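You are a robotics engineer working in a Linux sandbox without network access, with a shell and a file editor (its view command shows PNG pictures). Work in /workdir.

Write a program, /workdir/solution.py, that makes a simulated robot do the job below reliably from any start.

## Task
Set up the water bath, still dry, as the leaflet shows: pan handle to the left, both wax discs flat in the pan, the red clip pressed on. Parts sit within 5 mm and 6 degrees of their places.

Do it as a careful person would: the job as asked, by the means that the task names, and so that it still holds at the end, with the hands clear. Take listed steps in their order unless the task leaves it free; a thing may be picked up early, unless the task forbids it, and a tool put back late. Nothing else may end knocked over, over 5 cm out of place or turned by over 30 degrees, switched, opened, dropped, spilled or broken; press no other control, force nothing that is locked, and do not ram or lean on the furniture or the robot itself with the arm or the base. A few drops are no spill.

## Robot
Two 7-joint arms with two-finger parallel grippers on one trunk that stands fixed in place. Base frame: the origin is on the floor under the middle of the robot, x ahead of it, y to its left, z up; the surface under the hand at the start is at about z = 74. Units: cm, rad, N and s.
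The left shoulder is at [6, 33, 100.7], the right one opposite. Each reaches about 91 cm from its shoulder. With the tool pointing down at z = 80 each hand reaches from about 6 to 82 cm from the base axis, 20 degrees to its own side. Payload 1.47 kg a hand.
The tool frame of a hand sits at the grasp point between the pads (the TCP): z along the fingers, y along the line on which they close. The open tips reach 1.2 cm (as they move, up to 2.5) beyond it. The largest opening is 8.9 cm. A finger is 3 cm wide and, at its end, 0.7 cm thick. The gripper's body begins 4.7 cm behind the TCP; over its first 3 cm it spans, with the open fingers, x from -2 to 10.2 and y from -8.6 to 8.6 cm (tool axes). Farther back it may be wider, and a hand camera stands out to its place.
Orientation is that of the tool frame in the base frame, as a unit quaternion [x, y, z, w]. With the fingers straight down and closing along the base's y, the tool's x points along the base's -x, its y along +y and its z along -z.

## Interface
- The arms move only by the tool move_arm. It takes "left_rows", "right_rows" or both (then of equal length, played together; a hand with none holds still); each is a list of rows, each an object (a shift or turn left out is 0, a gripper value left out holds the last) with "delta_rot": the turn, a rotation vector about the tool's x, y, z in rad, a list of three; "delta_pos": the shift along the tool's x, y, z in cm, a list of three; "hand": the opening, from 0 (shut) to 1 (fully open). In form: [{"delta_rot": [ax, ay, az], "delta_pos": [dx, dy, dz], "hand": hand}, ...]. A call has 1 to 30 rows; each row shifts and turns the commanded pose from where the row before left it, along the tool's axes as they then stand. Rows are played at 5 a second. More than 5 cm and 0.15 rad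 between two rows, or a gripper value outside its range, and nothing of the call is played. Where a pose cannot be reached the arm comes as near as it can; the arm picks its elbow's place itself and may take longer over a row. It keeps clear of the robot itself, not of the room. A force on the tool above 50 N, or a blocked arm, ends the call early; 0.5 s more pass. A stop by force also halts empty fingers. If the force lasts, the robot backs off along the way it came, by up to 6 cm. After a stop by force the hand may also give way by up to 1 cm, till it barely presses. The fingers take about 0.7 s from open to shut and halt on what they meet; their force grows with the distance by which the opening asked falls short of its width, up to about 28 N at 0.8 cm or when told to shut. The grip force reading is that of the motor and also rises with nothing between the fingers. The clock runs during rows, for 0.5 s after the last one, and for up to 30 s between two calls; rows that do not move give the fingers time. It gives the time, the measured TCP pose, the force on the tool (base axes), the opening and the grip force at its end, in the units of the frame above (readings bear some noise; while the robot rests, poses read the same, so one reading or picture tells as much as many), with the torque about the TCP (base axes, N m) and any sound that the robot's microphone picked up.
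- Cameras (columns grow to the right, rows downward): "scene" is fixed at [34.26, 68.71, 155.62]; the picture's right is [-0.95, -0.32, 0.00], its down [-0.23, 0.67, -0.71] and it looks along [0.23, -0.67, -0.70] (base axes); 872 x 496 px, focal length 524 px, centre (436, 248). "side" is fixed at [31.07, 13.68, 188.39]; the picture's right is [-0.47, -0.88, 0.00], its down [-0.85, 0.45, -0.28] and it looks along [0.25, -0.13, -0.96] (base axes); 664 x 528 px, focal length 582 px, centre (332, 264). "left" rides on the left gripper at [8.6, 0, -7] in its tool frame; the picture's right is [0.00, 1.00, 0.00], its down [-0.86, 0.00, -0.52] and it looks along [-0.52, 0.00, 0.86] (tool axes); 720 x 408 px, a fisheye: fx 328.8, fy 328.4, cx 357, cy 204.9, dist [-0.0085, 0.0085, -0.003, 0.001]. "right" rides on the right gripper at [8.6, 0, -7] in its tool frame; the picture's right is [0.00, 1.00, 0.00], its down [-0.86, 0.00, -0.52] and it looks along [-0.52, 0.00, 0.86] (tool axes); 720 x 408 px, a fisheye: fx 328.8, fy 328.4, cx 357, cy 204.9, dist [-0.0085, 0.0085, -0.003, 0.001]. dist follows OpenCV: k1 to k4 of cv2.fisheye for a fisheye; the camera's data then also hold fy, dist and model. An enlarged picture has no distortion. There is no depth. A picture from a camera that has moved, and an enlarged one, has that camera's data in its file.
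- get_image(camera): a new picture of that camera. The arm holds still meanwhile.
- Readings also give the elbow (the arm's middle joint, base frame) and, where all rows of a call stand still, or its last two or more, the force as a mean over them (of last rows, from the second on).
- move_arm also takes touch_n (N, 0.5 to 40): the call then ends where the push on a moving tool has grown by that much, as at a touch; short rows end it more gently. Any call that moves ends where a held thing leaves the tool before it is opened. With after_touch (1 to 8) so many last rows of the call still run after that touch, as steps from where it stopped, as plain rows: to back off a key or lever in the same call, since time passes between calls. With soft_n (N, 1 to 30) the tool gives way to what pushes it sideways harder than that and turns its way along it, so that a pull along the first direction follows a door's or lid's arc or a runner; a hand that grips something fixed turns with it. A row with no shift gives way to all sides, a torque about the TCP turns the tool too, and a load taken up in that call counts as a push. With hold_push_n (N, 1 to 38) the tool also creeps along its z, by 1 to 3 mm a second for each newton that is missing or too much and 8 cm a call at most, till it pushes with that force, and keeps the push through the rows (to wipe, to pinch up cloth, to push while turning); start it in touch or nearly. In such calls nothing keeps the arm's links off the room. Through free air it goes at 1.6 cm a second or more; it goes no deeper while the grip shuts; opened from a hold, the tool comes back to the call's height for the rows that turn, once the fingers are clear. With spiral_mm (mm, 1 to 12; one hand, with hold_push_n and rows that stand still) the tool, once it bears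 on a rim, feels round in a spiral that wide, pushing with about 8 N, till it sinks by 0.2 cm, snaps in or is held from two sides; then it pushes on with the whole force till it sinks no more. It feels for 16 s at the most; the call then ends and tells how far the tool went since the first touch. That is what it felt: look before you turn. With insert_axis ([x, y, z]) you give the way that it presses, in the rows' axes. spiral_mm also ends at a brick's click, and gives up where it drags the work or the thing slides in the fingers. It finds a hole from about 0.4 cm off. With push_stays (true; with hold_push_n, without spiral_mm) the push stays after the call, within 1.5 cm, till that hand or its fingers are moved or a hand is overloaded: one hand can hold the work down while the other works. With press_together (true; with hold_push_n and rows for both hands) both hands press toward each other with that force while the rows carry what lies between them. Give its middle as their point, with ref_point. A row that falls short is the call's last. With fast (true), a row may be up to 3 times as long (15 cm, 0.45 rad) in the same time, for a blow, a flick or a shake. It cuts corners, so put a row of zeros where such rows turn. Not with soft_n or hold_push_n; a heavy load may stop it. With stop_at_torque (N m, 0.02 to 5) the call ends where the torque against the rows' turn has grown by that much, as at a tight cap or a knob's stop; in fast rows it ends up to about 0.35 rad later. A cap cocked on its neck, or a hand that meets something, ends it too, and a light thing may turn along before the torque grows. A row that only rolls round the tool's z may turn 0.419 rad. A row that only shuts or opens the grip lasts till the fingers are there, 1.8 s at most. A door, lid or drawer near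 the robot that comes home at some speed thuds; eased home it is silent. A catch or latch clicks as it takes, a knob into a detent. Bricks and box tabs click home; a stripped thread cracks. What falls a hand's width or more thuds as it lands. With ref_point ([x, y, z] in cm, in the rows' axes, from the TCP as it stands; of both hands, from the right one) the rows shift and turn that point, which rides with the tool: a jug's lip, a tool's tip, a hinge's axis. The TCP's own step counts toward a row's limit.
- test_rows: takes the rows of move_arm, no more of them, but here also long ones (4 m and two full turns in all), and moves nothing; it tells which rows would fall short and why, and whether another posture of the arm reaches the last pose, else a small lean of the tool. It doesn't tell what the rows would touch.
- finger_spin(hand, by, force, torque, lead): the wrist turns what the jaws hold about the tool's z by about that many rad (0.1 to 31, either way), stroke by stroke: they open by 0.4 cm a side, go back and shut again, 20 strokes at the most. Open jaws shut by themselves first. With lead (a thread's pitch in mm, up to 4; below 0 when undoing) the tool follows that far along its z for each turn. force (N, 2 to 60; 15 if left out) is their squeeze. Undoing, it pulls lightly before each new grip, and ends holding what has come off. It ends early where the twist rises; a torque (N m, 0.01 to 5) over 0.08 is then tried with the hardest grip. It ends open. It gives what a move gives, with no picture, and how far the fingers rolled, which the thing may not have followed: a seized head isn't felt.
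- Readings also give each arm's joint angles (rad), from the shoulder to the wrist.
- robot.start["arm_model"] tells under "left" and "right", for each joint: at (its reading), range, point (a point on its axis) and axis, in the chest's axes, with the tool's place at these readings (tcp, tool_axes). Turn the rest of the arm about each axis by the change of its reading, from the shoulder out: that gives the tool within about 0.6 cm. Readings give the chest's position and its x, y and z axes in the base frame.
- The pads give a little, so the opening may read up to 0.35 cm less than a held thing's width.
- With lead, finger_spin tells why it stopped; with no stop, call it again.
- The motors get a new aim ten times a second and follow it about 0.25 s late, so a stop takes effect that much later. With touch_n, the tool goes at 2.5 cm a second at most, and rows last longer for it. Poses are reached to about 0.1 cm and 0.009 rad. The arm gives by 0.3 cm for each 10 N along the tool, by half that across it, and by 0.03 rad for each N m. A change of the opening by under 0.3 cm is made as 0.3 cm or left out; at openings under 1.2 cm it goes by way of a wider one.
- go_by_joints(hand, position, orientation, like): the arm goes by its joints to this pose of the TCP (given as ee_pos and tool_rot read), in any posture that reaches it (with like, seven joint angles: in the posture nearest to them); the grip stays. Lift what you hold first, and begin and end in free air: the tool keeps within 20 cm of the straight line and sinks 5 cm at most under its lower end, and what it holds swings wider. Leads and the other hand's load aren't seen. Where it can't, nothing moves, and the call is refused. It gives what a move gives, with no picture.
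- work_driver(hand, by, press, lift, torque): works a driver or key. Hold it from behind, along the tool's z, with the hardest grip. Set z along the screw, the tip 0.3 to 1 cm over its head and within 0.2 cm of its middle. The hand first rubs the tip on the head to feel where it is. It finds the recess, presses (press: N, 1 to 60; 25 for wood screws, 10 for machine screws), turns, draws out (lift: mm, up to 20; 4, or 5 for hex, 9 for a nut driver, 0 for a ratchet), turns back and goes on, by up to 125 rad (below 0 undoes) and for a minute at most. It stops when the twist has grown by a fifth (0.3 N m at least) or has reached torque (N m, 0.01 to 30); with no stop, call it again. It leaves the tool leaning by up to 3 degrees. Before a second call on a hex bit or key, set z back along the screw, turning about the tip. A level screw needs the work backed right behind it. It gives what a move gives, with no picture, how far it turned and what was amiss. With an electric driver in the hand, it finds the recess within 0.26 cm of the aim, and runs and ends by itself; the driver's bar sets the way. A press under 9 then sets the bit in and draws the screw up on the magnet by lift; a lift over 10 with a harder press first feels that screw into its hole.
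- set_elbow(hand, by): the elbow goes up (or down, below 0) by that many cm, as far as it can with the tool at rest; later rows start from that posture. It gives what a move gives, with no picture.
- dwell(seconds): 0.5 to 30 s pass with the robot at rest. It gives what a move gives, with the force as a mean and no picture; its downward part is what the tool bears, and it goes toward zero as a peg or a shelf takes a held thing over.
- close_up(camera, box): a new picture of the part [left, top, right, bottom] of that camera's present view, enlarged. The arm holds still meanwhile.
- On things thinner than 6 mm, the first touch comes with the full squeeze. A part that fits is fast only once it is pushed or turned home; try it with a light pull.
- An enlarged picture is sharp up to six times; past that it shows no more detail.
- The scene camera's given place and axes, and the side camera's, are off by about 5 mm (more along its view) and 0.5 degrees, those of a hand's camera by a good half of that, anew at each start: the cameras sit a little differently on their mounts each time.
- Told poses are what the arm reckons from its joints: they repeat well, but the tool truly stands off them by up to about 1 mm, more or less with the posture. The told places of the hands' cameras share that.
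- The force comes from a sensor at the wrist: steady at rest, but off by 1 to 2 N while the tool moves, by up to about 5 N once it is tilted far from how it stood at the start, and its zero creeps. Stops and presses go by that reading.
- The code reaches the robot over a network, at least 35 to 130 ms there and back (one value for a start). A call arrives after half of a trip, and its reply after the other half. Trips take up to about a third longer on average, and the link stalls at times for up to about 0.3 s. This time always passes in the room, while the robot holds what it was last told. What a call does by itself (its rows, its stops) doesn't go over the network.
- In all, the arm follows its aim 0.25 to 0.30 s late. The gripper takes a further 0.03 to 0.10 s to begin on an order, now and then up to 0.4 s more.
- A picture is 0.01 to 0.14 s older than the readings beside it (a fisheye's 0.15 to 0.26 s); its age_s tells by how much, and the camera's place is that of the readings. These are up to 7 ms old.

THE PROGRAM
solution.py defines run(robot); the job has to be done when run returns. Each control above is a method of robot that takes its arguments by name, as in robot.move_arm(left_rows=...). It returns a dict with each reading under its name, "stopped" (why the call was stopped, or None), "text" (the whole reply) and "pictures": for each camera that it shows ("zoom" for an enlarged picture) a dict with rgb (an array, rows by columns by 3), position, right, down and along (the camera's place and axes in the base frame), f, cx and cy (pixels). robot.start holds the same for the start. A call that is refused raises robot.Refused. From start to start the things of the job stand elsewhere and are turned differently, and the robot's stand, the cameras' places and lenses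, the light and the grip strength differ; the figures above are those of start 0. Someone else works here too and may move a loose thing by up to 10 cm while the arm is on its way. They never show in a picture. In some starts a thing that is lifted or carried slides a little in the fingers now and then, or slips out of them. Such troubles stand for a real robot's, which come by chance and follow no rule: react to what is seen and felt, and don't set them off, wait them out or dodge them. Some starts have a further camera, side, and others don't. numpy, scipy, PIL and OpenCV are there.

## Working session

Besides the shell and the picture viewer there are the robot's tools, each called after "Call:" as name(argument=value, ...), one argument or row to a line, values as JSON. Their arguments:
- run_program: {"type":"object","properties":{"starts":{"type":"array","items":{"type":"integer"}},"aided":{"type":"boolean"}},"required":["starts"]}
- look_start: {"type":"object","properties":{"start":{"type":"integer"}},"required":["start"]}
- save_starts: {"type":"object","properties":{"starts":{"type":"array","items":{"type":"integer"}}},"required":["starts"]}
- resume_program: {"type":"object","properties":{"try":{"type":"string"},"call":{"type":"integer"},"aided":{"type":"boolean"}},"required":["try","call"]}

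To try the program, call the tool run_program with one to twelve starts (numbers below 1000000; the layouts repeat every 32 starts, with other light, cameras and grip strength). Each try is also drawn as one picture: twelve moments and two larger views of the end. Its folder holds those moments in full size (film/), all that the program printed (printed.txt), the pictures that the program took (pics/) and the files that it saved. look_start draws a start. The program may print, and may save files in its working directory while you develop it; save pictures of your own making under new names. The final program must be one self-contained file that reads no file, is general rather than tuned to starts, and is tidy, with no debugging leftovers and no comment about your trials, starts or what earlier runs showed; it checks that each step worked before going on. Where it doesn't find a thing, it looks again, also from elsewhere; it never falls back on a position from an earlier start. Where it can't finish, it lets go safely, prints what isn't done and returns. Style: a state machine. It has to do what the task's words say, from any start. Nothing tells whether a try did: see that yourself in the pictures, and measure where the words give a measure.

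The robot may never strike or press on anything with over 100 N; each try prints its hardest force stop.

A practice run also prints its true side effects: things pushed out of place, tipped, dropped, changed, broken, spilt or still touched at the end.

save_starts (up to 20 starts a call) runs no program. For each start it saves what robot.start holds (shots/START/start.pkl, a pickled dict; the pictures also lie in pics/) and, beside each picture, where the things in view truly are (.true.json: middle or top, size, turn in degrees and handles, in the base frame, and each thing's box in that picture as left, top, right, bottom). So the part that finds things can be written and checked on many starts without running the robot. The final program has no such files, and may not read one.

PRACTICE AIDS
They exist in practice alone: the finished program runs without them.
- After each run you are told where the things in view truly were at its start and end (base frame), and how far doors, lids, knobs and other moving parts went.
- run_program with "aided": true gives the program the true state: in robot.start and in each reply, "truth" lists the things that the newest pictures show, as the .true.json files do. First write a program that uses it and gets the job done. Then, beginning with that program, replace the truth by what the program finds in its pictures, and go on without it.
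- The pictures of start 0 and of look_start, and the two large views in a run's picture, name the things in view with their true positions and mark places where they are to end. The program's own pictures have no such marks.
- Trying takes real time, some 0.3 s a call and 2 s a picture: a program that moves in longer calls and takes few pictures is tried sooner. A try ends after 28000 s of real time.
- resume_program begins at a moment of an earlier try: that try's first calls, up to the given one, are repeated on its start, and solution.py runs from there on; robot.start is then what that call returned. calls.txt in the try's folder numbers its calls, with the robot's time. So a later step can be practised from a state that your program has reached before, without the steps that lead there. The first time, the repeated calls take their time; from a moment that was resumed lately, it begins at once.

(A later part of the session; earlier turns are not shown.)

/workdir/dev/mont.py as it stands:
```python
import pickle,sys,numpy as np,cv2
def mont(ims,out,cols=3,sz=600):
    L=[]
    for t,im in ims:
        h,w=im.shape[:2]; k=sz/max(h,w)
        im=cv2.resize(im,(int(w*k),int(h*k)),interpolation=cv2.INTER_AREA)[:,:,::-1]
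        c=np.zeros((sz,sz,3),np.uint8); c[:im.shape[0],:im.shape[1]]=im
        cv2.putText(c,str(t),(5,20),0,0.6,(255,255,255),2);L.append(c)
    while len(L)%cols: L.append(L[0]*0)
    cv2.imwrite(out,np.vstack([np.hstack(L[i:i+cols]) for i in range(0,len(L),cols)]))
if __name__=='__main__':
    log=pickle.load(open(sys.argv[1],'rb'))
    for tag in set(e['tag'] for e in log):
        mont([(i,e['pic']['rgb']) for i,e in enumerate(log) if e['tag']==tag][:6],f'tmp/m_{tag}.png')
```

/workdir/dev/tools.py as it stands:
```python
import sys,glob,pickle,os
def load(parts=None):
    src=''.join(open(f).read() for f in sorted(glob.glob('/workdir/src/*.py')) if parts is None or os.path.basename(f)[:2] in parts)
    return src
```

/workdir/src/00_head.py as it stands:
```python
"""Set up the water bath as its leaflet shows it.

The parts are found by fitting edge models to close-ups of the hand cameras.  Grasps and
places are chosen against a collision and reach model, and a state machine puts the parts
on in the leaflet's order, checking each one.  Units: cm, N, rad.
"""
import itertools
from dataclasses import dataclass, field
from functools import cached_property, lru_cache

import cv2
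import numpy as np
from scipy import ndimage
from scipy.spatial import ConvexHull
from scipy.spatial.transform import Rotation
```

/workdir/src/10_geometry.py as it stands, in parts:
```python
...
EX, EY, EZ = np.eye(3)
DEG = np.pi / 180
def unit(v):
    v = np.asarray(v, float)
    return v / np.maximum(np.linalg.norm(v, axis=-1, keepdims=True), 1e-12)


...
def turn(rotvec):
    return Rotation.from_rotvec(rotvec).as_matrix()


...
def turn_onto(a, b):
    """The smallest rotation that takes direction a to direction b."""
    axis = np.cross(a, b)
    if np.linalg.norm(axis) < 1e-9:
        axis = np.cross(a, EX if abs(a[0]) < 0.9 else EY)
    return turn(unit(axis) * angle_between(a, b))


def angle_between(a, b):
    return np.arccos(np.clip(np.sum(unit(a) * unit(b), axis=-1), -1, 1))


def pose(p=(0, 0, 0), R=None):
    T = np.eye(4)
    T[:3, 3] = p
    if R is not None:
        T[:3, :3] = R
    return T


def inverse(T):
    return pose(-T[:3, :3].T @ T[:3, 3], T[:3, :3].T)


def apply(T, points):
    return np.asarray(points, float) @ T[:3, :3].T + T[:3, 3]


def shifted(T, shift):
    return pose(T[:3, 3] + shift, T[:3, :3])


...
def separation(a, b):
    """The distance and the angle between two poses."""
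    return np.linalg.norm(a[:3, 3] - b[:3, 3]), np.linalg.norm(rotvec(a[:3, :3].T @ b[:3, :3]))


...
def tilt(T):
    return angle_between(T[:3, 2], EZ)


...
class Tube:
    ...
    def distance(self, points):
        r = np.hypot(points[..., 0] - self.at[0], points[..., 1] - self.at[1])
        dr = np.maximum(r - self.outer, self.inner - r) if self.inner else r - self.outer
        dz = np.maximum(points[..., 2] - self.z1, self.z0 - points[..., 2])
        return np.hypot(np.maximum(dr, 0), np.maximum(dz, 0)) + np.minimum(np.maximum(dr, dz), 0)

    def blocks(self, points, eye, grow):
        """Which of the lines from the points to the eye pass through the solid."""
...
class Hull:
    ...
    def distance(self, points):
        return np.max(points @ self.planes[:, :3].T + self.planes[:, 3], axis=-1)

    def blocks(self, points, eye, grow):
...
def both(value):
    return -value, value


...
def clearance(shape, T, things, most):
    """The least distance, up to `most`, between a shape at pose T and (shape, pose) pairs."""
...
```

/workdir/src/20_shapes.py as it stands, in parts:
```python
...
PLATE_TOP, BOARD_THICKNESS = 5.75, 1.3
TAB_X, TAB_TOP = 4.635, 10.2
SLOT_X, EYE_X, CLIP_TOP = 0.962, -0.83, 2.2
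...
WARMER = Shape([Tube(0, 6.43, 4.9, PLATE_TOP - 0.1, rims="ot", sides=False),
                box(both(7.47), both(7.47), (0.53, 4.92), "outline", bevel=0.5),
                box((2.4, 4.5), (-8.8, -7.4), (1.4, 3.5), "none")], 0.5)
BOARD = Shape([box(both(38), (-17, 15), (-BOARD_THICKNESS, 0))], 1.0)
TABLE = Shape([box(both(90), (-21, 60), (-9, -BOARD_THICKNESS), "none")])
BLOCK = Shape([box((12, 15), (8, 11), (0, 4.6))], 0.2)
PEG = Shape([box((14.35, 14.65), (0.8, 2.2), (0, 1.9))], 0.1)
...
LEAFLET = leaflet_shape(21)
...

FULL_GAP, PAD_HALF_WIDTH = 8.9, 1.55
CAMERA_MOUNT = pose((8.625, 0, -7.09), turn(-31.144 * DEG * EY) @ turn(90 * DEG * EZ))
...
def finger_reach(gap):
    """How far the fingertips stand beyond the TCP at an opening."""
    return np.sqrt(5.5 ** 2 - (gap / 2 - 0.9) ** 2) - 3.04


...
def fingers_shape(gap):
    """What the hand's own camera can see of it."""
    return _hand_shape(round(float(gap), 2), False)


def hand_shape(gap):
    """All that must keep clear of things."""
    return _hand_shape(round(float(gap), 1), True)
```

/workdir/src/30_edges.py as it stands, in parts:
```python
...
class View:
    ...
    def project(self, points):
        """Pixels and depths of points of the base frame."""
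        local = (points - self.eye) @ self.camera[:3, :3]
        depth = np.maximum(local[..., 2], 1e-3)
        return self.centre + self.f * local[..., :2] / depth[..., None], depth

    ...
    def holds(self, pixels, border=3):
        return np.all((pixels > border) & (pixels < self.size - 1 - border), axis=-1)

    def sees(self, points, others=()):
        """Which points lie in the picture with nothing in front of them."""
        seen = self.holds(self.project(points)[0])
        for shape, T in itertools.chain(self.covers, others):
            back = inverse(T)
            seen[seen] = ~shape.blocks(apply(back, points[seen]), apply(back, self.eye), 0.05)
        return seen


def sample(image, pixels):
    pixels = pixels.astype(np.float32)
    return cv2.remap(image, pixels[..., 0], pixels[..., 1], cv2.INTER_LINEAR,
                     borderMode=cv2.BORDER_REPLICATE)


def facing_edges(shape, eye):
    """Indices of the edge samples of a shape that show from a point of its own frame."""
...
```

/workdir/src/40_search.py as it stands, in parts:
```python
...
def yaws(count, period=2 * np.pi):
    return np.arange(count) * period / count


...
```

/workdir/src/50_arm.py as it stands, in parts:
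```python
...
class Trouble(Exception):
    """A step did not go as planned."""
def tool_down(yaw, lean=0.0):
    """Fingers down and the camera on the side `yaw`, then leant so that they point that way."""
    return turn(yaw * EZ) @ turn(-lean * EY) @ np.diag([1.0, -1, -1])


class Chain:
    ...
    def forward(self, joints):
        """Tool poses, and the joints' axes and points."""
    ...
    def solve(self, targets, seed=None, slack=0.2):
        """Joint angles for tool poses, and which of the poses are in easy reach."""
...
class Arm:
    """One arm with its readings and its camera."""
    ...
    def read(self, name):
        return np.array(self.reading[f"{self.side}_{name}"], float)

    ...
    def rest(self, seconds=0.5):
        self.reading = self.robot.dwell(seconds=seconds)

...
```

View /workdir/tmp/leaf.png

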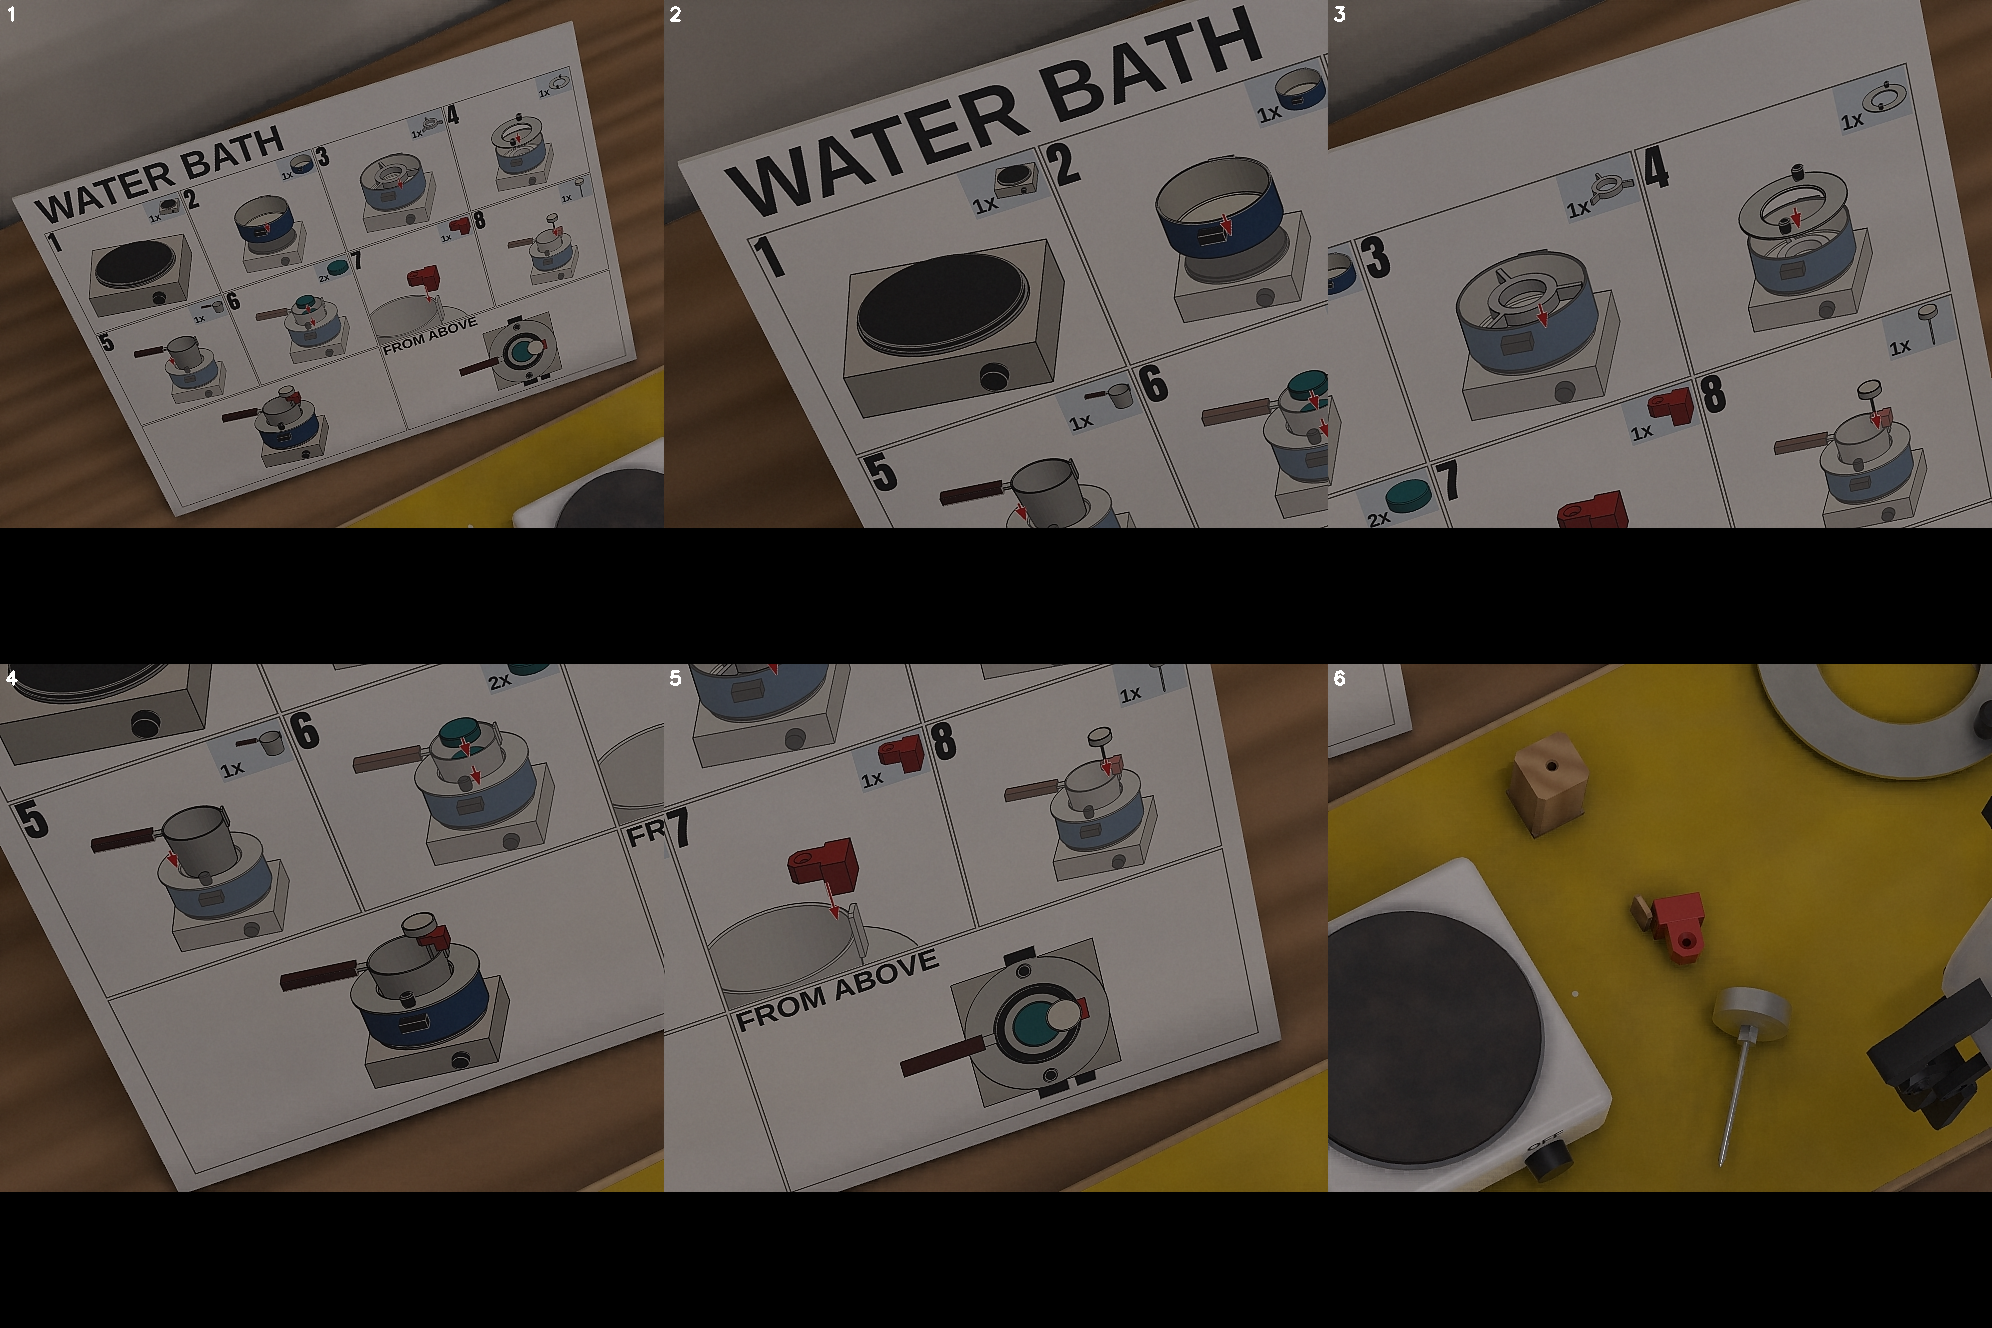

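```bash
cd /workdir; python3 -c "
import json
d=json.load(open('shots/0/pics/000_scene.true.json'))
for t in (d if isinstance(d,list) else d.get('things',d)): print(t)
"; cat runs/008_start0/calls.txt | head -20
```

```text
{'name': 'enamel pot', 'centre': [67.9, 28.0, 78.3], 'size': [14.5, 17.6, 6.0], 'yaw': 167.0, 'tilt': 0, 'foot_top_z': [75.3, 81.3], 'box': [285, 326, 374, 417]}
{'name': 'trivet', 'centre': [50.5, 28.6, 76.1], 'size': [10.4, 11.6, 1.6], 'yaw': 93.0, 'tilt': 0, 'foot_top_z': [75.3, 76.9], 'box': [400, 375, 466, 441]}
{'name': 'steam collar', 'centre': [71.1, -41.2, 76.7], 'size': [15.2, 15.2, 2.9], 'yaw': -77.0, 'tilt': 0, 'foot_top_z': [75.3, 78.2], 'box': [412, 141, 469, 175]}
{'name': 'melting pan', 'centre': [53.5, -40.2, 80.4], 'size': [19.3, 9.0, 10.2], 'yaw': -83.0, 'tilt': 0, 'foot_top_z': [75.3, 85.5], 'handles': [[52.9, -35.1, 83.1]], 'box': [491, 120, 527, 174]}
{'name': 'wax disc', 'centre': [49.2, 10.5, 76.1], 'size': [5.2, 5.2, 1.6], 'yaw': -114.0, 'tilt': 0, 'foot_top_z': [75.3, 76.9], 'box': [450, 315, 478, 342]}
{'name': 'wax disc', 'centre': [62.2, 10.4, 76.1], 'size': [5.2, 5.2, 1.6], 'yaw': 8.0, 'tilt': 0, 'foot_top_z': [75.3, 76.9], 'box': [386, 298, 414, 323]}
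{'name': 'dial thermometer', 'centre': [54.1, -20.8, 77.2], 'size': [3.8, 3.8, 8.8], 'yaw': 48.0, 'tilt': 90, 'foot_top_z': [75.3, 79.1], 'box': [466, 198, 493, 227]}
{'name': 'thermometer clip', 'centre': [62.6, -22.7, 76.4], 'size': [3.3, 2.4, 2.2], 'yaw': -18.0, 'tilt': 0, 'foot_top_z': [75.3, 77.5], 'box': [441, 197, 457, 211]}
{'name': 'wax warmer', 'centre': [62.4, -7.0, 78.2], 'size': [15.0, 16.2, 5.8], 'yaw': -90.0, 'tilt': 0, 'foot_top_z': [75.3, 81.1], 'box': [381, 210, 471, 281]}
{'name': 'yellow work board', 'centre': [62.0, -7.0, 76.9], 'size': [76.0, 32.0, 5.8], 'yaw': -90.0, 'tilt': 0, 'foot_top_z': [74.0, 79.8], 'box': [275, 150, 536, 436]}
1 3.1 s go_by_joints
2 6.3 s go_by_joints
3 8.4 s move_arm
4 9.5 s dwell
5 9.6 s close_up
6 11.9 s move_arm
7 13.0 s dwell
8 13.1 s close_up
9 14.5 s move_arm
10 15.6 s dwell
11 15.7 s close_up
12 16.8 s move_arm
13 17.9 s dwell
14 18.0 s close_up
15 19.2 s move_arm
16 20.3 s dwell
17 20.4 s close_up
18 23.5 s move_arm
19 25.6 s move_arm
20 26.6 s dwell
```

```bash
cd /workdir; python3 - <<'EOF'
import re
p='src/30_edges.py'; s=open(p).read()
s=s.replace('''        seen = self.holds(self.project(points)[0])
        for shape, T in itertools.chain(self.covers, others):
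            back = inverse(T)
            seen[seen] = ~shape.blocks(apply(back, points[seen]), apply(back, self.eye), 0.05)
        return seen

''','''        seen = self.holds(self.project(points)[0])
        seen[seen] = in_sight(points[seen], self.eye, self.covers + list(others))
        return seen


def in_sight(points, eye, things):
    """Which points none of the things hides from an eye."""
    seen = np.ones(len(points), bool)
    for shape, T in things:
        back = inverse(T)
        seen[seen] = ~shape.blocks(apply(back, points[seen]), apply(back, eye), 0.05)
    return seen

''')
open(p,'w').write(s)
p='src/00_head.py'; s=open(p).read()
s=s.replace('''import itertools
from dataclasses import dataclass, field
''','''import heapq
import itertools
from dataclasses import dataclass, field
from enum import Enum, auto
''')
open(p,'w').write(s)
EOF
cat > src/60_parts.py <<'EOF'


# ---------------------------------------------------------------------------------------------
# The parts, their grasps and their places
# ---------------------------------------------------------------------------------------------

@dataclass(eq=False)
class Grasp:
    """The TCP's pose in a part's frame, the width between the pads, and how poor a hold it is."""
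    tool: np.ndarray
    width: float
    cost: float = 0.0


def pinches(point, across, down, width, bite, leans, spins=(0,), cost=0.0, slide=1.0):
    """Grasps that close along `across` on a point, with the pads' lowest corner `bite` past it.
    They lean about the closing line, slide towards that corner, and spin about the part's z."""
    grasps = []
    for spin, lean, y in itertools.product(spins, leans, (across, -across)):
        z = turn(lean * DEG * across) @ down
        x = np.cross(y, z)
        dip = x @ down
        aside = np.clip(3 * dip, -slide, slide)
        depth = (bite - (PAD_CORNER - abs(aside)) * abs(dip)) / (z @ down)
        tool = pose(point - aside * x + (depth - finger_reach(width)) * z, np.column_stack([x, y, z]))
        grasps.append(Grasp(pose(R=turn(spin * EZ)) @ tool, width, cost + abs(lean) / 50))
    return grasps


def either_way(*leans):
    return [0] + [sign * lean for lean in leans for sign in both(1)]


POT_GRASPS = pinches((6.94, 0, 4.8), EX, -EZ, 0.44, 1.5, either_way(15, 30), yaws(24), slide=0)
TRIVET_GRASPS = pinches((2.92, 0, 1.1), EX, -EZ, 1.73, 0.6, either_way(10, 20),
                        [(gap + off) * DEG for gap in (60, 180, 300) for off in either_way(10, 20)], slide=0)
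COLLAR_GRASPS = pinches((5.85, 0, 0.9), EX, -EZ, 3.49, 0.65, either_way(8, 16), yaws(24), slide=0)
PAN_GRASPS = (pinches((4.17, 0, 7.2), EX, -EZ, 0.65, 1.4, either_way(15, 30), yaws(24), slide=0)
              + pinches((-7.8, 0, 7.8), EY, -EZ, 1.74, 1.3, either_way(15, 30, 45), cost=0.5, slide=0))
DISC_GRASPS = pinches((0, 0, 1.2), EX, -EZ, 5.18, 0.6, either_way(8, 16, 30, 45), yaws(12, np.pi))
CLIP_GRASPS = (pinches((SLOT_X, 0, 1.5), EY, -EZ, 2.36, 0.9, either_way(10, 20, 30, 45, 60))
               + pinches((0, 0, 1.6), EX, -EZ, 3.28, 0.9, either_way(10, 20, 30, 45, 60), cost=1.5))
THERMOMETER_GRASPS = (pinches((0, 0, 0.61), EY, -EX, 3.78, 1.3, (0, -15, -25, -35, -45, -55), yaws(24), slide=0.6)
                      + pinches((0, 0, -2.6), EY, -EX, 0.28, 1.1, either_way(20), yaws(24), cost=1.5, slide=0))


@dataclass(eq=False)
class Part:
    """A thing of the job.  Its place lies at `offset` from its `base`; `spins` are the turns
    about its axis that leave it as it is, and `hover` is the height over its place at which it
    is clear of the rest.  A part that `follows` takes its base's axes, not the warmer's."""
    name: str
    looks: Looks
    grasps: list = ()
    spins: tuple = (0.0,)
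    base: "Part" = None
    offset: tuple = (0, 0, 0)
    hover: float = 0.0
    follows: bool = False
    pose: np.ndarray = None
    placed: bool = False

    @property
    def shape(self):
        return self.looks.shape

    def alike(self, T):
        return [T @ pose(R=turn(spin * EZ)) for spin in self.spins]

    def errors(self, T, place):
        """By what distance and angle a pose misses a place."""
        if self.spins is ANY_SPIN:
            return separation(T, place)[0], angle_between(T[:3, 2], place[:3, 2])
        return min((separation(T, same) for same in self.alike(place)), key=lambda error: error[1])


ANY_SPIN = yaws(24)


class Scene:
    """What is known to stand where.  The parts are in the leaflet's order."""

    def __init__(self):
        self.warmer = Part("warmer", WARMER_LOOKS, placed=True)
        self.pot = Part("pot", POT_LOOKS, POT_GRASPS, yaws(2), self.warmer, (0, 0, PLATE_TOP), 2.0)
        self.trivet = Part("trivet", TRIVET_LOOKS, TRIVET_GRASPS, yaws(3), self.pot, (0, 0, 0.3), 7.4)
        self.collar = Part("collar", COLLAR_LOOKS, COLLAR_GRASPS, yaws(2), self.pot, (0, 0, 5.2), 2.5)
        self.pan = Part("pan", PAN_LOOKS, PAN_GRASPS, (0,), self.collar, (0, 0, -3.3), 6.2)
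        self.discs = [Part(f"{name} wax disc", DISC_LOOKS, DISC_GRASPS, ANY_SPIN, self.pan, (0, 0, z), 10 - z)
                      for name, z in (("lower", 0.25), ("upper", 1.85))]
        self.clip = Part("clip", CLIP_LOOKS, CLIP_GRASPS, (0,), self.pan, (TAB_X - SLOT_X, 0, 8.6), 3.2, True)
        self.thermometer = Part("thermometer", THERMOMETER_LOOKS, THERMOMETER_GRASPS, ANY_SPIN,
                                self.clip, (EYE_X, 0, 2.8), 8.6, True)
        self.parts = [self.pot, self.trivet, self.collar, self.pan, *self.discs, self.clip, self.thermometer]
        self.leaflet = None

    @property
    def board_level(self):
        return 0.0 if self.warmer.pose is None else self.warmer.pose[2, 3]

    def ground(self):
        return [(shape, self.warmer.pose) for shape in (BOARD, TABLE) if self.warmer.pose is not None]

    def fixtures(self):
        if self.warmer.pose is None:
            return []
        return [(shape, self.warmer.pose) for shape in (WARMER, BLOCK, PEG)] + [self.leaflet] * bool(self.leaflet)

    def things(self, without=None):
        """All that stands on the ground, as (shape, pose) pairs."""
        return self.fixtures() + [(part.shape, part.pose) for part in self.parts
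                                  if part is not without and part.pose is not None]

    def things_at_turn(self, part):
        """What will stand around when all parts before this one are in their places."""
        index = self.parts.index(part)
        return (self.fixtures() + [(p.shape, p.pose if p.placed else self.seat(p)) for p in self.parts[:index]]
                + [(p.shape, p.pose) for p in self.parts[index + 1:] if p.pose is not None])

    def seat(self, part):
        """Where a part belongs."""
        base = part.base.pose if part.base.placed else self.seat(part.base)
        if not part.follows:
            base = pose(base[:3, 3], self.warmer.pose[:3, :3])
        return base @ pose(part.offset)
EOF
sed -i 's/^FULL_GAP, PAD_HALF_WIDTH = 8.9, 1.55/FULL_GAP, PAD_CORNER = 8.9, 1.4/' src/20_shapes.py
cat > src/70_planner.py <<'EOF'


# ---------------------------------------------------------------------------------------------
# Planning
# ---------------------------------------------------------------------------------------------

LEAST_ROOM, AMPLE_ROOM = 0.15, 0.7
STANDOFF_ROOM, TRAVEL_ROOM, TRAVEL_HEIGHT = 2.0, 1.5, 4.0
LIFT = 4.5


@dataclass
class Hold:
    """A hand on a part that lies at `place`.  Opened to `gap`, the hand comes and goes along
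    the shift `standoff`."""
    arm: Arm
    grasp: Grasp
    place: np.ndarray
    gap: float
    standoff: np.ndarray
    cost: float

    @property
    def tool(self):
        return self.place @ self.grasp.tool


def reach_costs(arm, tools, rise):
    """The strain of taking each tool pose and of rising from it; infinite out of reach."""
    costs = np.full(len(tools), np.inf)
    slant = angle_between(tools[:, :3, 2], -EZ)
    index = np.flatnonzero(slant < 80 * DEG)
    if len(index):
        low, low_reached = arm.chain.solve(tools[index])
        high, high_reached = arm.chain.solve(tools[index] + pose(rise * EZ) - np.eye(4), low)
        strain = np.maximum(arm.chain.strain(low), arm.chain.strain(high)) + 0.8 * slant[index] ** 3
        costs[index] = np.where(low_reached & high_reached, strain, np.inf)
    return costs


class Site:
    """The ways for an arm to hold a part that lies at one of some poses.  With `falls`, the part
    may be let go above them where the hand finds no room lower down."""

    def __init__(self, arm, shape, grasps, places, things, ground, rise=LIFT, falls=False):
        self.arm, self.shape, self.grasps, self.places = arm, shape, grasps, np.array(places)
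        self.things, self.ground, self.rise, self.falls = things, ground, rise, falls
        self._costs, self._holds = {}, {}

    def least_costs(self, indices):
        """Lower bounds for the costs of some grasps."""
        fresh = [index for index in indices if index not in self._costs]
        if fresh:
            tools = self.places @ np.array([self.grasps[index].tool for index in fresh])[:, None]
            costs = reach_costs(self.arm, tools.reshape(-1, 4, 4), self.rise)
            self._costs.update(zip(fresh, costs.reshape(len(fresh), -1)))
        return np.array([self._costs[index].min() for index in indices])

    def hold(self, index):
        """The best hold with one of the grasps, or None."""
        if index not in self._holds:
            self.least_costs([index])
            best, costs = None, self._costs[index]
            for k in np.argsort(costs):
                if costs[k] >= (best.cost - 0.3 if best else np.inf):
                    break
                hold = self._try(self.grasps[index], self.places[k], costs[k])
                if hold and (best is None or hold.cost < best.cost):
                    best = hold
            self._holds[index] = best
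        return self._holds[index]

    def _try(self, grasp, place, cost):
        openings = (0.6,) if self.falls else (1.6, 0.8)
        if self.falls:
            fall = self._least_fall(hand_shape(grasp.width + openings[0]), place @ grasp.tool)
            place, cost = shifted(place, fall * EZ), cost + 0.5 * fall
        tool, shut = place @ grasp.tool, hand_shape(grasp.width)
        if clearance(shut, tool, self.ground, 1) < 0.1 or any(
                clearance(shut, shifted(tool, up * EZ), self.things, 1) < LEAST_ROOM
                for up in np.arange(0, self.rise - self.falls * (place[2, 3] - self.places[0, 2, 3]), 1.5)):
            return None
        ways = [-tool[:3, 2], unit(EZ - tool[2, 1] * tool[:3, 1])]
        best = None
        for extra, way in itertools.product(openings, ways[:1 + (angle_between(*ways) > 5 * DEG)]):
            room, length = self._way_out(hand_shape(grasp.width + extra), tool, way, place)
            total = cost + 3 * max(AMPLE_ROOM - room, 0)
            if room >= LEAST_ROOM and (best is None or total < best.cost) \
                    and self.arm.chain.solve([shifted(tool, length * way)])[1][0]:
                best = Hold(self.arm, grasp, place, grasp.width + extra, length * way, total)
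            if best and room >= 0.45 * extra:
                break
        return best

    def _least_fall(self, hand, tool):
        low, high = 0.0, self.rise
        for _ in range(7):
            middle = (low + high) / 2
            free = clearance(hand, shifted(tool, middle * EZ), self.things, 1) > LEAST_ROOM + 0.05
            low, high = (low, middle) if free else (middle, high)
        return high

    def _way_out(self, hand, tool, way, place):
        """The least room of the open hand along a way, and how far it must go to be clear."""
        things, least = self.things + [(self.shape, place)], np.inf
        for length in (0, 1, 2, 3, 4, 5.5, 7, 8.5, 10, 12, 14):
            room = clearance(hand, shifted(tool, length * way), things, STANDOFF_ROOM)
            least = min(least, room)
            if least < LEAST_ROOM or room >= STANDOFF_ROOM:
                return least, length
        return 0.0, 0.0


def best_move(sources, targets, limit=np.inf):
    """The cheapest pair of holds, with one arm and one grasp, from some sites to others."""
    options = []
    for source, target in zip(sources, targets):
        indices = np.arange(len(source.grasps))
        bounds = source.least_costs(indices) + [grasp.cost for grasp in source.grasps]
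        indices = indices[np.isfinite(bounds)]
        options += [(bound, index, source, target)
                    for index, bound in zip(indices, bounds[indices] + target.least_costs(indices))]
    best = None
    for bound, index, source, target in sorted(options, key=lambda option: option[0]):
        if bound >= limit:
            break
        pick = source.hold(index)
        put = pick and target.hold(index)
        if put and pick.grasp.cost + pick.cost + put.cost < limit:
            best = Move(pick, put)
            limit = best.cost - 0.2
    return best


@dataclass
class Move:
    pick: Hold
    put: Hold

    @property
    def cost(self):
        return self.pick.grasp.cost + self.pick.cost + self.put.cost


class Planner:
    """Chooses how a part gets to its seat: at once, or by way of a free spot on the board."""

    def __init__(self, scene, arms, part, grasps=None):
        self.scene, self.arms, self.part, self.grasps = scene, arms, part, grasps or part.grasps
        self.now, self.then = scene.things(part), scene.things_at_turn(part)
        self.seats = self.sites(part.alike(scene.seat(part)), self.then,
                                rise=part.hover, falls=part in scene.discs)

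    def sites(self, places, things, **options):
        return [Site(arm, self.part.shape, self.grasps, places, things, self.scene.ground(), **options)
                for arm in self.arms]

    def direct(self):
        """The move to the seat, once it is the part's turn."""
        return best_move(self.sites([self.part.pose], self.then), self.seats)

    def free_spots(self):
        """Groups of poses on the board in which the part would lie clear of all else, best first."""
        shape, warmer = self.part.shape, self.scene.warmer.pose
        stance = self.part.looks.stances[0]
        spots = []
        for x, y in itertools.product(range(-32, 33, 4), range(-13, 12, 4)):
            places, rooms = [], []
            for yaw in yaws(8):
                R = turn(yaw * EZ) @ stance
                T = pose((x, y, 0) - R @ shape.centre * [1, 1, 0] - (shape.outline @ R[2]).min() * EZ, R)
                if np.all(BOARD.solids[0].distance(apply(T, shape.outline) * [1, 1, 0] - EZ) < 0):
                    places.append(warmer @ T)
                    rooms.append(clearance(shape, places[-1], self.now + self.then, 7))
            places = [T for T, room in zip(places, rooms) if room > 1.5]
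            if places:
                way = separation(places[0], self.part.pose)[0]
                spots.append((0.05 * way + 0.06 * abs(x) - np.sum(rooms) / 8, places))
        return [places for _, places in sorted(spots, key=lambda spot: spot[0])]

    def by_spot(self):
        """A move to a spot from which the seat can be reached, and the cost of both moves."""
        sources, best, limit = self.sites([self.part.pose], self.now), None, np.inf
        for tried, places in enumerate(self.free_spots()[:12]):
            for place in places:
                first = best_move(sources, self.sites([place], self.now), limit)
                second = first and best_move(self.sites([place], self.then), self.seats, limit - first.cost)
                if second:
                    best, limit = first, first.cost + second.cost
            if best and tried >= 1:
                break
        return best, limit


def route(arm, target, bodies, scene, things):
    """Tool poses that lead to a target.  The straight way is raised, and drawn towards the
    shoulder, as far as reach and the things in the way ask.  `bodies` are the (shape, pose)
    pairs that ride with the tool."""
    first = arm.chain.solve([arm.aim], [arm.joints])[0][0]
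    last = arm.chain.solve([target])[0][0]
    count = int(max(separation(arm.aim, target)[0] / 3, np.abs(last - first).max() / 0.13)) + 2
    line = arm.chain.forward(np.linspace(first, last, count))[0]
    line[:, :3, 3] = np.linspace(arm.aim[:3, 3], target[:3, 3], count)
    line[0], line[-1] = arm.aim, target
    inward = unit((arm.chain.points[0] - line[count // 2, :3, 3]) * [1, 1, 0])
    grid = np.tile(line[:, None, None], (1, 16, 5, 1, 1))
    grid[..., :3, 3] += 1.5 * np.arange(16)[:, None, None] * EZ + 2.5 * np.arange(5)[:, None] * inward
    seeds = np.repeat(np.linspace(first, last, count), 16 * 5, axis=0)
    reached = arm.chain.solve(grid.reshape(-1, 4, 4), seeds)[1].reshape(grid.shape[:3])
    start, goal = (0, 0, 0), (count - 1, 0, 0)
    reached[goal] = True

    @lru_cache(maxsize=None)
    def room(node):
        return min(clearance(shape, grid[node] @ T, things, TRAVEL_ROOM) for shape, T in bodies)

    def roomy(node):
        lowest = min(apply(grid[node] @ T, shape.outline)[:, 2].min() for shape, T in bodies)
        return lowest > scene.board_level + TRAVEL_HEIGHT and room(node) >= TRAVEL_ROOM

    def length(a, b):
        return np.linalg.norm(np.subtract(a, b) * [3, 1.5, 3.5])

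    queue, paths = [(0.0, 0.0, [start])], {}
    while queue:
        _, cost, path = heapq.heappop(queue)
        node = path[-1]
        sideways = len(path) > 1 and node[::2] != path[-2][::2]
        if node in paths or (sideways and not roomy(node)) \
                or room(node) < min(LEAST_ROOM, room(start) - 0.1, room(goal) - 0.1):
            continue
        if node == goal:
            return [grid[step] for step in path[1:]]
        paths[node] = path
        steps = itertools.product((0, 1), (-1, 0, 1), (-1, 0, 1)) if roomy(node) else ((0, -1, 0), (0, 1, 0))
        for step in steps:
            ahead = tuple(int(k) for k in np.add(node, step))
            if min(ahead) >= 0 and np.all(np.less(ahead, reached.shape)) and reached[ahead] and ahead not in paths:
                further = cost + length(node, ahead)
                heapq.heappush(queue, (further + 1.2 * length(ahead, goal), further, path + [ahead]))
    raise Trouble(f"the {arm.side} hand finds no free way")


def vantages(arm, shape, T, things, ground):
    """Two tool poses from which the hand's camera sees much of a thing, from different sides."""
    centre, tools, costs = apply(T, shape.centre), [], []
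    for further, yaw, lean in itertools.product((0, 6), yaws(12), (0, 18, 36, 54)):
        R = tool_down(yaw, lean * DEG)
        eye = centre - (15 + 1.3 * shape.radius + further) * R @ CAMERA_MOUNT[:3, 2]
        tools.append(pose(eye - R @ CAMERA_MOUNT[:3, 3], R))
        costs.append(0.05 * further)
    tools = np.array(tools)
    costs += reach_costs(arm, tools, 1.5)
    eyes, joints = (tools @ CAMERA_MOUNT)[:, :3, 3], arm.chain.solve(tools)[0]
    for k in np.flatnonzero(np.isfinite(costs)):
        if clearance(hand_shape(FULL_GAP), tools[k], things + ground + [(shape, T)], 3) < 3:
            costs[k] = np.inf
        else:
            edges = apply(T, shape.edges[facing_edges(shape, apply(inverse(T), eyes[k])), :3])
            costs[k] += 5 * np.mean(~in_sight(edges, eyes[k], things + [(fingers_shape(FULL_GAP), tools[k])]))
    apart = angle_between(eyes[:, None] - centre, eyes[None] - centre)
    pairs = ((costs + 0.15 * np.linalg.norm(joints - arm.joints, axis=1))[:, None] + costs[None]
             + 0.15 * np.linalg.norm(joints[:, None] - joints[None], axis=2)
             + 4 * np.maximum(35 * DEG - apart, 0))
    if not np.isfinite(pairs.min()):
        raise Trouble(f"the {arm.side} hand finds no place to look from")
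    return tools[list(np.unravel_index(pairs.argmin(), pairs.shape))]
EOF
cat > dev/t9.py <<'EOF'
from lib import *
from types import SimpleNamespace as NS
WS=pickle.load(open('tmp/worlds.pkl','rb'))
def world(k):
    W,L,P=WS[k]; st=pickle.load(open(f'shots/{k}/start.pkl','rb'))
    arms=[Arm(NS(start=st),s) for s in('left','right')]
    sc=Scene(); W=pose((W[0,3],W[1,3],75.3),turn(-90*DEG*EZ)); sc.warmer.pose=W
    sc.leaflet=(LEAFLET,L if L is not None else W@pose((0,20,-1.3)))
    for p,T in zip(sc.parts,P):
        if tilt(T)<9*DEG: T=pose((T[0,3],T[1,3],T[2,3] if p is sc.clip and T[2,3]>75.7 else 75.3),turn_onto(T[:3,2],EZ)@T[:3,:3])
        p.pose=T
    return sc,arms
def desc(m):
    if not m: return 'NONE'
    g=m.pick.grasp; sl=lambda h:angle_between(h.tool[:3,2],-EZ)/DEG
    return f'{m.pick.arm.side[0]} w{g.width} c{g.cost:.1f}+{m.pick.cost:.1f}+{m.put.cost:.1f} s{sl(m.pick):.0f}/{sl(m.put):.0f}'
if __name__=='__main__':
  for k in map(int,sys.argv[1:]):
    sc,arms=world(k); out=[]; t0=time.time()
    for p in sc.parts:
        pl=Planner(sc,arms,p); m=pl.direct(); s=f'{p.name[:4]} {desc(m)}'
        if not m:
            m,c=pl.by_spot(); s+=f' via {desc(m)} {c:.1f}'
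        out.append(s)
    print(k,sc.warmer.pose[:2,3].round(0),f'{time.time()-t0:.0f}s',' | '.join(out),flush=True)
EOF
timeout 550 python3 dev/t9.py 0 1 2
```

```text
0 [63. -7.] 342s pot l w0.44 c0.0+0.0+0.0 s0/0 | triv NONE via NONE inf | coll r w3.49 c0.0+0.0+0.0 s0/0 | pan r w0.65 c0.0+0.1+0.1 s0/0 | lowe l w5.18 c0.3+0.0+4.9 s16/16 | uppe r w5.18 c0.0+0.0+4.2 s0/0 | clip r w3.28 c1.7+0.9+1.2 s10/10 | ther r w3.78 c0.7+0.2+0.7 s35/55
```

```bash
cd /workdir; cat > dev/t10.py <<'EOF'
from t9 import *
sc,arms=world(0)
for p in sc.parts:
    t0=time.time(); m=Planner(sc,arms,p).direct(); print(p.name,desc(m),round(time.time()-t0,1))
for p,gs in((sc.trivet,TRIVET_GRASPS[:12:2]),(sc.clip,CLIP_GRASPS[:10])):
  S=sc.seat(p); th=sc.things_at_turn(p)
  for g in gs:
    T=S@g.tool; P=p.pose@g.tool
    print(p.name,[round(clearance(hand_shape(g.width+e),T,th,2),2) for e in(0,.8,1.6)],[round(clearance(hand_shape(g.width+e),T,[(p.shape,S)],2),2) for e in(0,.8,1.6)],round(clearance(hand_shape(g.width),P,sc.ground(),2),2),[round(clearance(hand_shape(g.width+e),P,th,2),2) for e in(0,.8,1.6)])
EOF
timeout 550 python3 dev/t10.py
```

```text
pot l w0.44 c0.0+0.0+0.0 s0/0 0.3
trivet NONE 5.8
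collar r w3.49 c0.0+0.0+0.0 s0/0 0.2
pan r w0.65 c0.0+0.1+0.1 s0/0 1.0
lower wax disc l w5.18 c0.3+0.0+4.9 s16/16 23.9
upper wax disc r w5.18 c0.0+0.0+4.2 s0/0 161.0
clip r w3.28 c1.7+0.9+1.2 s10/10 0.3
thermometer r w3.78 c0.7+0.2+0.7 s35/55 0.4
trivet [np.float64(0.33), np.float64(0.07), np.float64(-0.16)] [np.float64(-0.01), np.float64(0.28), np.float64(0.56)] 0.5 [2, 2, 2]
trivet [np.float64(0.23), np.float64(0.01), np.float64(-0.1)] [np.float64(-0.04), np.float64(0.16), np.float64(0.5)] 0.53 [2, 2, 2]
trivet [np.float64(0.23), np.float64(0.03), np.float64(-0.16)] [np.float64(-0.04), np.float64(0.16), np.float64(0.49)] 0.53 [2, 2, 2]
trivet [np.float64(0.0), np.float64(-0.16), np.float64(-0.22)] [np.float64(-0.11), np.float64(0.11), np.float64(0.34)] 0.57 [2, 2, 2]
trivet [np.float64(-0.0), np.float64(-0.06), np.float64(-0.29)] [np.float64(-0.11), np.float64(0.11), np.float64(0.34)] 0.57 [2, 2, 2]
trivet [np.float64(0.34), np.float64(0.07), np.float64(-0.17)] [np.float64(-0.01), np.float64(0.31), np.float64(0.43)] 0.5 [2, 2, 2]
clip [np.float64(0.53), np.float64(0.83), np.float64(0.89)] [np.float64(0.03), np.float64(0.43), np.float64(0.83)] 0.6 [np.float64(-0.24), np.float64(-0.23), np.float64(-0.05)]
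clip [np.float64(0.53), np.float64(0.83), np.float64(0.89)] [np.float64(0.03), np.float64(0.43), np.float64(0.83)] 0.6 [np.float64(-0.24), np.float64(-0.23), np.float64(-0.05)]
clip [np.float64(0.53), np.float64(0.86), np.float64(0.92)] [np.float64(0.03), np.float64(0.43), np.float64(0.83)] 0.64 [np.float64(-0.24), np.float64(-0.23), np.float64(-0.05)]
clip [np.float64(0.53), np.float64(0.86), np.float64(0.92)] [np.float64(0.03), np.float64(0.43), np.float64(0.83)] 0.64 [np.float64(-0.24), np.float64(-0.23), np.float64(-0.05)]
clip [np.float64(0.53), np.float64(0.93), np.float64(1.13)] [np.float64(0.03), np.float64(0.43), np.float64(0.83)] 0.64 [np.float64(-0.24), np.float64(-0.17), np.float64(-0.03)]
clip [np.float64(0.53), np.float64(0.93), np.float64(1.13)] [np.float64(0.03), np.float64(0.43), np.float64(0.83)] 0.64 [np.float64(-0.24), np.float64(-0.17), np.float64(-0.01)]
clip [np.float64(0.53), np.float64(0.92), np.float64(1.07)] [np.float64(0.03), np.float64(0.43), np.float64(0.83)] 0.67 [np.float64(-0.24), np.float64(-0.23), np.float64(-0.05)]
clip [np.float64(0.53), np.float64(0.92), np.float64(1.07)] [np.float64(0.03), np.float64(0.43), np.float64(0.83)] 0.67 [np.float64(-0.24), np.float64(-0.23), np.float64(-0.05)]
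clip [np.float64(0.53), np.float64(0.93), np.float64(1.11)] [np.float64(0.03), np.float64(0.43), np.float64(0.83)] 0.67 [np.float64(-0.24), np.float64(-0.15), np.float64(0.08)]
clip [np.float64(0.53), np.float64(0.93), np.float64(1.11)] [np.float64(0.03), np.float64(0.43), np.float64(0.83)] 0.67 [np.float64(-0.24), np.float64(-0.15), np.float64(0.08)]
```

```bash
cd /workdir; python3 - <<'EOF'
p='src/70_planner.py'; s=open(p).read()
a=s.index('class Site:'); b=s.index('    def _way_out')
s=s[:a]+'''class Site:
    """The ways for an arm to hold a part that lies at one of some poses; lower ones are better."""

    def __init__(self, arm, shape, grasps, places, things, ground, rise=LIFT, openings=(1.6, 0.8)):
        self.arm, self.shape, self.grasps, self.places = arm, shape, grasps, np.array(places)
        self.things, self.ground, self.rise, self.openings = things, ground, rise, openings
        self._costs, self._holds = {}, {}

    def least_costs(self, indices):
        """Lower bounds for the costs of some grasps."""
        fresh = [index for index in indices if index not in self._costs]
        if fresh:
            tools = self.places @ np.array([self.grasps[index].tool for index in fresh])[:, None]
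            costs = reach_costs(self.arm, tools.reshape(-1, 4, 4), self.rise).reshape(len(fresh), -1)
            self._costs.update(zip(fresh, costs + self.places[:, 2, 3] - self.places[:, 2, 3].min()))
        return np.array([self._costs[index].min() for index in indices])

    def hold(self, index):
        """The best hold with one of the grasps, or None."""
        if index not in self._holds:
            self.least_costs([index])
            best, costs = None, self._costs[index]
            for k in np.argsort(costs):
                if costs[k] >= (best.cost - 0.3 if best else np.inf):
                    break
                hold = self._try(self.grasps[index], self.places[k], costs[k])
                if hold and (best is None or hold.cost < best.cost):
                    best = hold
            self._holds[index], self._costs[index] = best, np.array([best.cost if best else np.inf])
        return self._holds[index]

    def _try(self, grasp, place, cost):
        tool, shut = place @ grasp.tool, hand_shape(grasp.width)
        if clearance(shut, tool, self.ground, 1) < 0.1 or any(
                clearance(shut, shifted(tool, up * EZ), self.things, 1) < LEAST_ROOM
                for up in np.arange(0, self.rise, 1.5)):
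            return None
        ways = [-tool[:3, 2], unit(EZ - tool[2, 1] * tool[:3, 1])]
        best = None
        for extra, way in itertools.product(self.openings, ways[:1 + (angle_between(*ways) > 5 * DEG)]):
            gap = min(grasp.width + extra, FULL_GAP)
            room, length = self._way_out(hand_shape(gap), tool, way, place)
            total = cost + 3 * max(0.4 * self.openings[0] - room, 0)
            if room >= LEAST_ROOM and (best is None or total < best.cost) \\
                    and self.arm.chain.solve([shifted(tool, length * way)])[1][0]:
                best = Hold(self.arm, grasp, place, gap, length * way, total)
            if best and room >= 0.4 * extra:
                break
        return best

'''+s[b:]
s=s.replace("LEAST_ROOM, AMPLE_ROOM = 0.15, 0.7\nSTANDOFF_ROOM, TRAVEL_ROOM, TRAVEL_HEIGHT = 2.0, 1.5, 4.0\nLIFT = 4.5","LEAST_ROOM, TRAVEL_ROOM, STANDOFF_ROOM = 0.15, 1.5, 2.0\nTRAVEL_HEIGHT, LIFT = 4.0, 4.5")
s=s.replace('''        self.seats = self.sites(part.alike(scene.seat(part)), self.then,
                                rise=part.hover, falls=part in scene.discs)
''','''        places = [shifted(T, fall * EZ) for T in part.alike(scene.seat(part)) for fall in part.falls]
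        self.seats = self.sites(places, self.then, rise=part.hover, openings=(0.7,))
''')
open(p,'w').write(s)
p='src/60_parts.py'; s=open(p).read()
s=s.replace('''TRIVET_GRASPS = pinches((2.92, 0, 1.1), EX, -EZ, 1.73, 0.6, either_way(10, 20),
                        [(gap + off) * DEG for gap in (60, 180, 300) for off in either_way(10, 20)], slide=0)
''','''TRIVET_GRASPS = (pinches((0.6, 0, 1.3), EY, -EZ, 7.58, 0.55, either_way(8, 16), yaws(3), slide=0)
                 + pinches((2.92, 0, 1.3), EX, -EZ, 1.73, 0.5, either_way(10), cost=0.5, slide=0,
                           spins=[(gap + off) * DEG for gap in (60, 180, 300) for off in either_way(10, 20)]))
''')
s=s.replace('''self.pan, (0, 0, z), 10 - z)
''','''self.pan, (0, 0, z), 3.0,
                           falls=np.array([7.1, 7.55, 8.1]) - z)
''')
s=s.replace('''    follows: bool = False
''','''    follows: bool = False
    falls: tuple = (0.0,)
''')
s=s.replace('''`hover` is the height over its place at which it
    is clear of the rest.  A part that `follows` takes its base's axes, not the warmer's."""''','''a part that `follows` takes its base's axes, not the
    warmer's.  It is let go at one of the heights `falls` over its place, and is clear of the rest
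    `hover` above that."""''').replace("as it is, and a part","as it is; a part")
s=s.replace("yaws(12, np.pi))\nCLIP","yaws(8, np.pi))\nCLIP")
open(p,'w').write(s)
EOF
cat > dev/t10.py <<'EOF'
from t9 import *
sc,arms=world(0)
for p in sc.parts:
    t0=time.time(); m=Planner(sc,arms,p).direct(); print(p.name,desc(m),round(time.time()-t0,1), m and (m.put.place[2,3]-sc.seat(p)[2,3]).round(2))
EOF
timeout 250 python3 dev/t10.py
```

```text
pot l w0.44 c0.0+0.0+0.0 s0/0 0.3 0.0
trivet l w7.58 c0.2+0.1+0.2 s8/8 0.3 0.0
collar r w3.49 c0.0+0.0+0.0 s0/0 0.3 0.0
pan r w0.65 c0.0+0.0+0.1 s0/0 0.7 0.0
lower wax disc l w5.18 c0.3+0.0+0.5 s16/16 2.9 7.3
upper wax disc r w5.18 c0.0+0.0+0.7 s0/0 15.0 5.7
clip r w3.28 c1.7+0.7+1.2 s10/10 0.4 0.0
thermometer r w3.78 c0.7+0.2+0.7 s35/55 0.4 0.0
```

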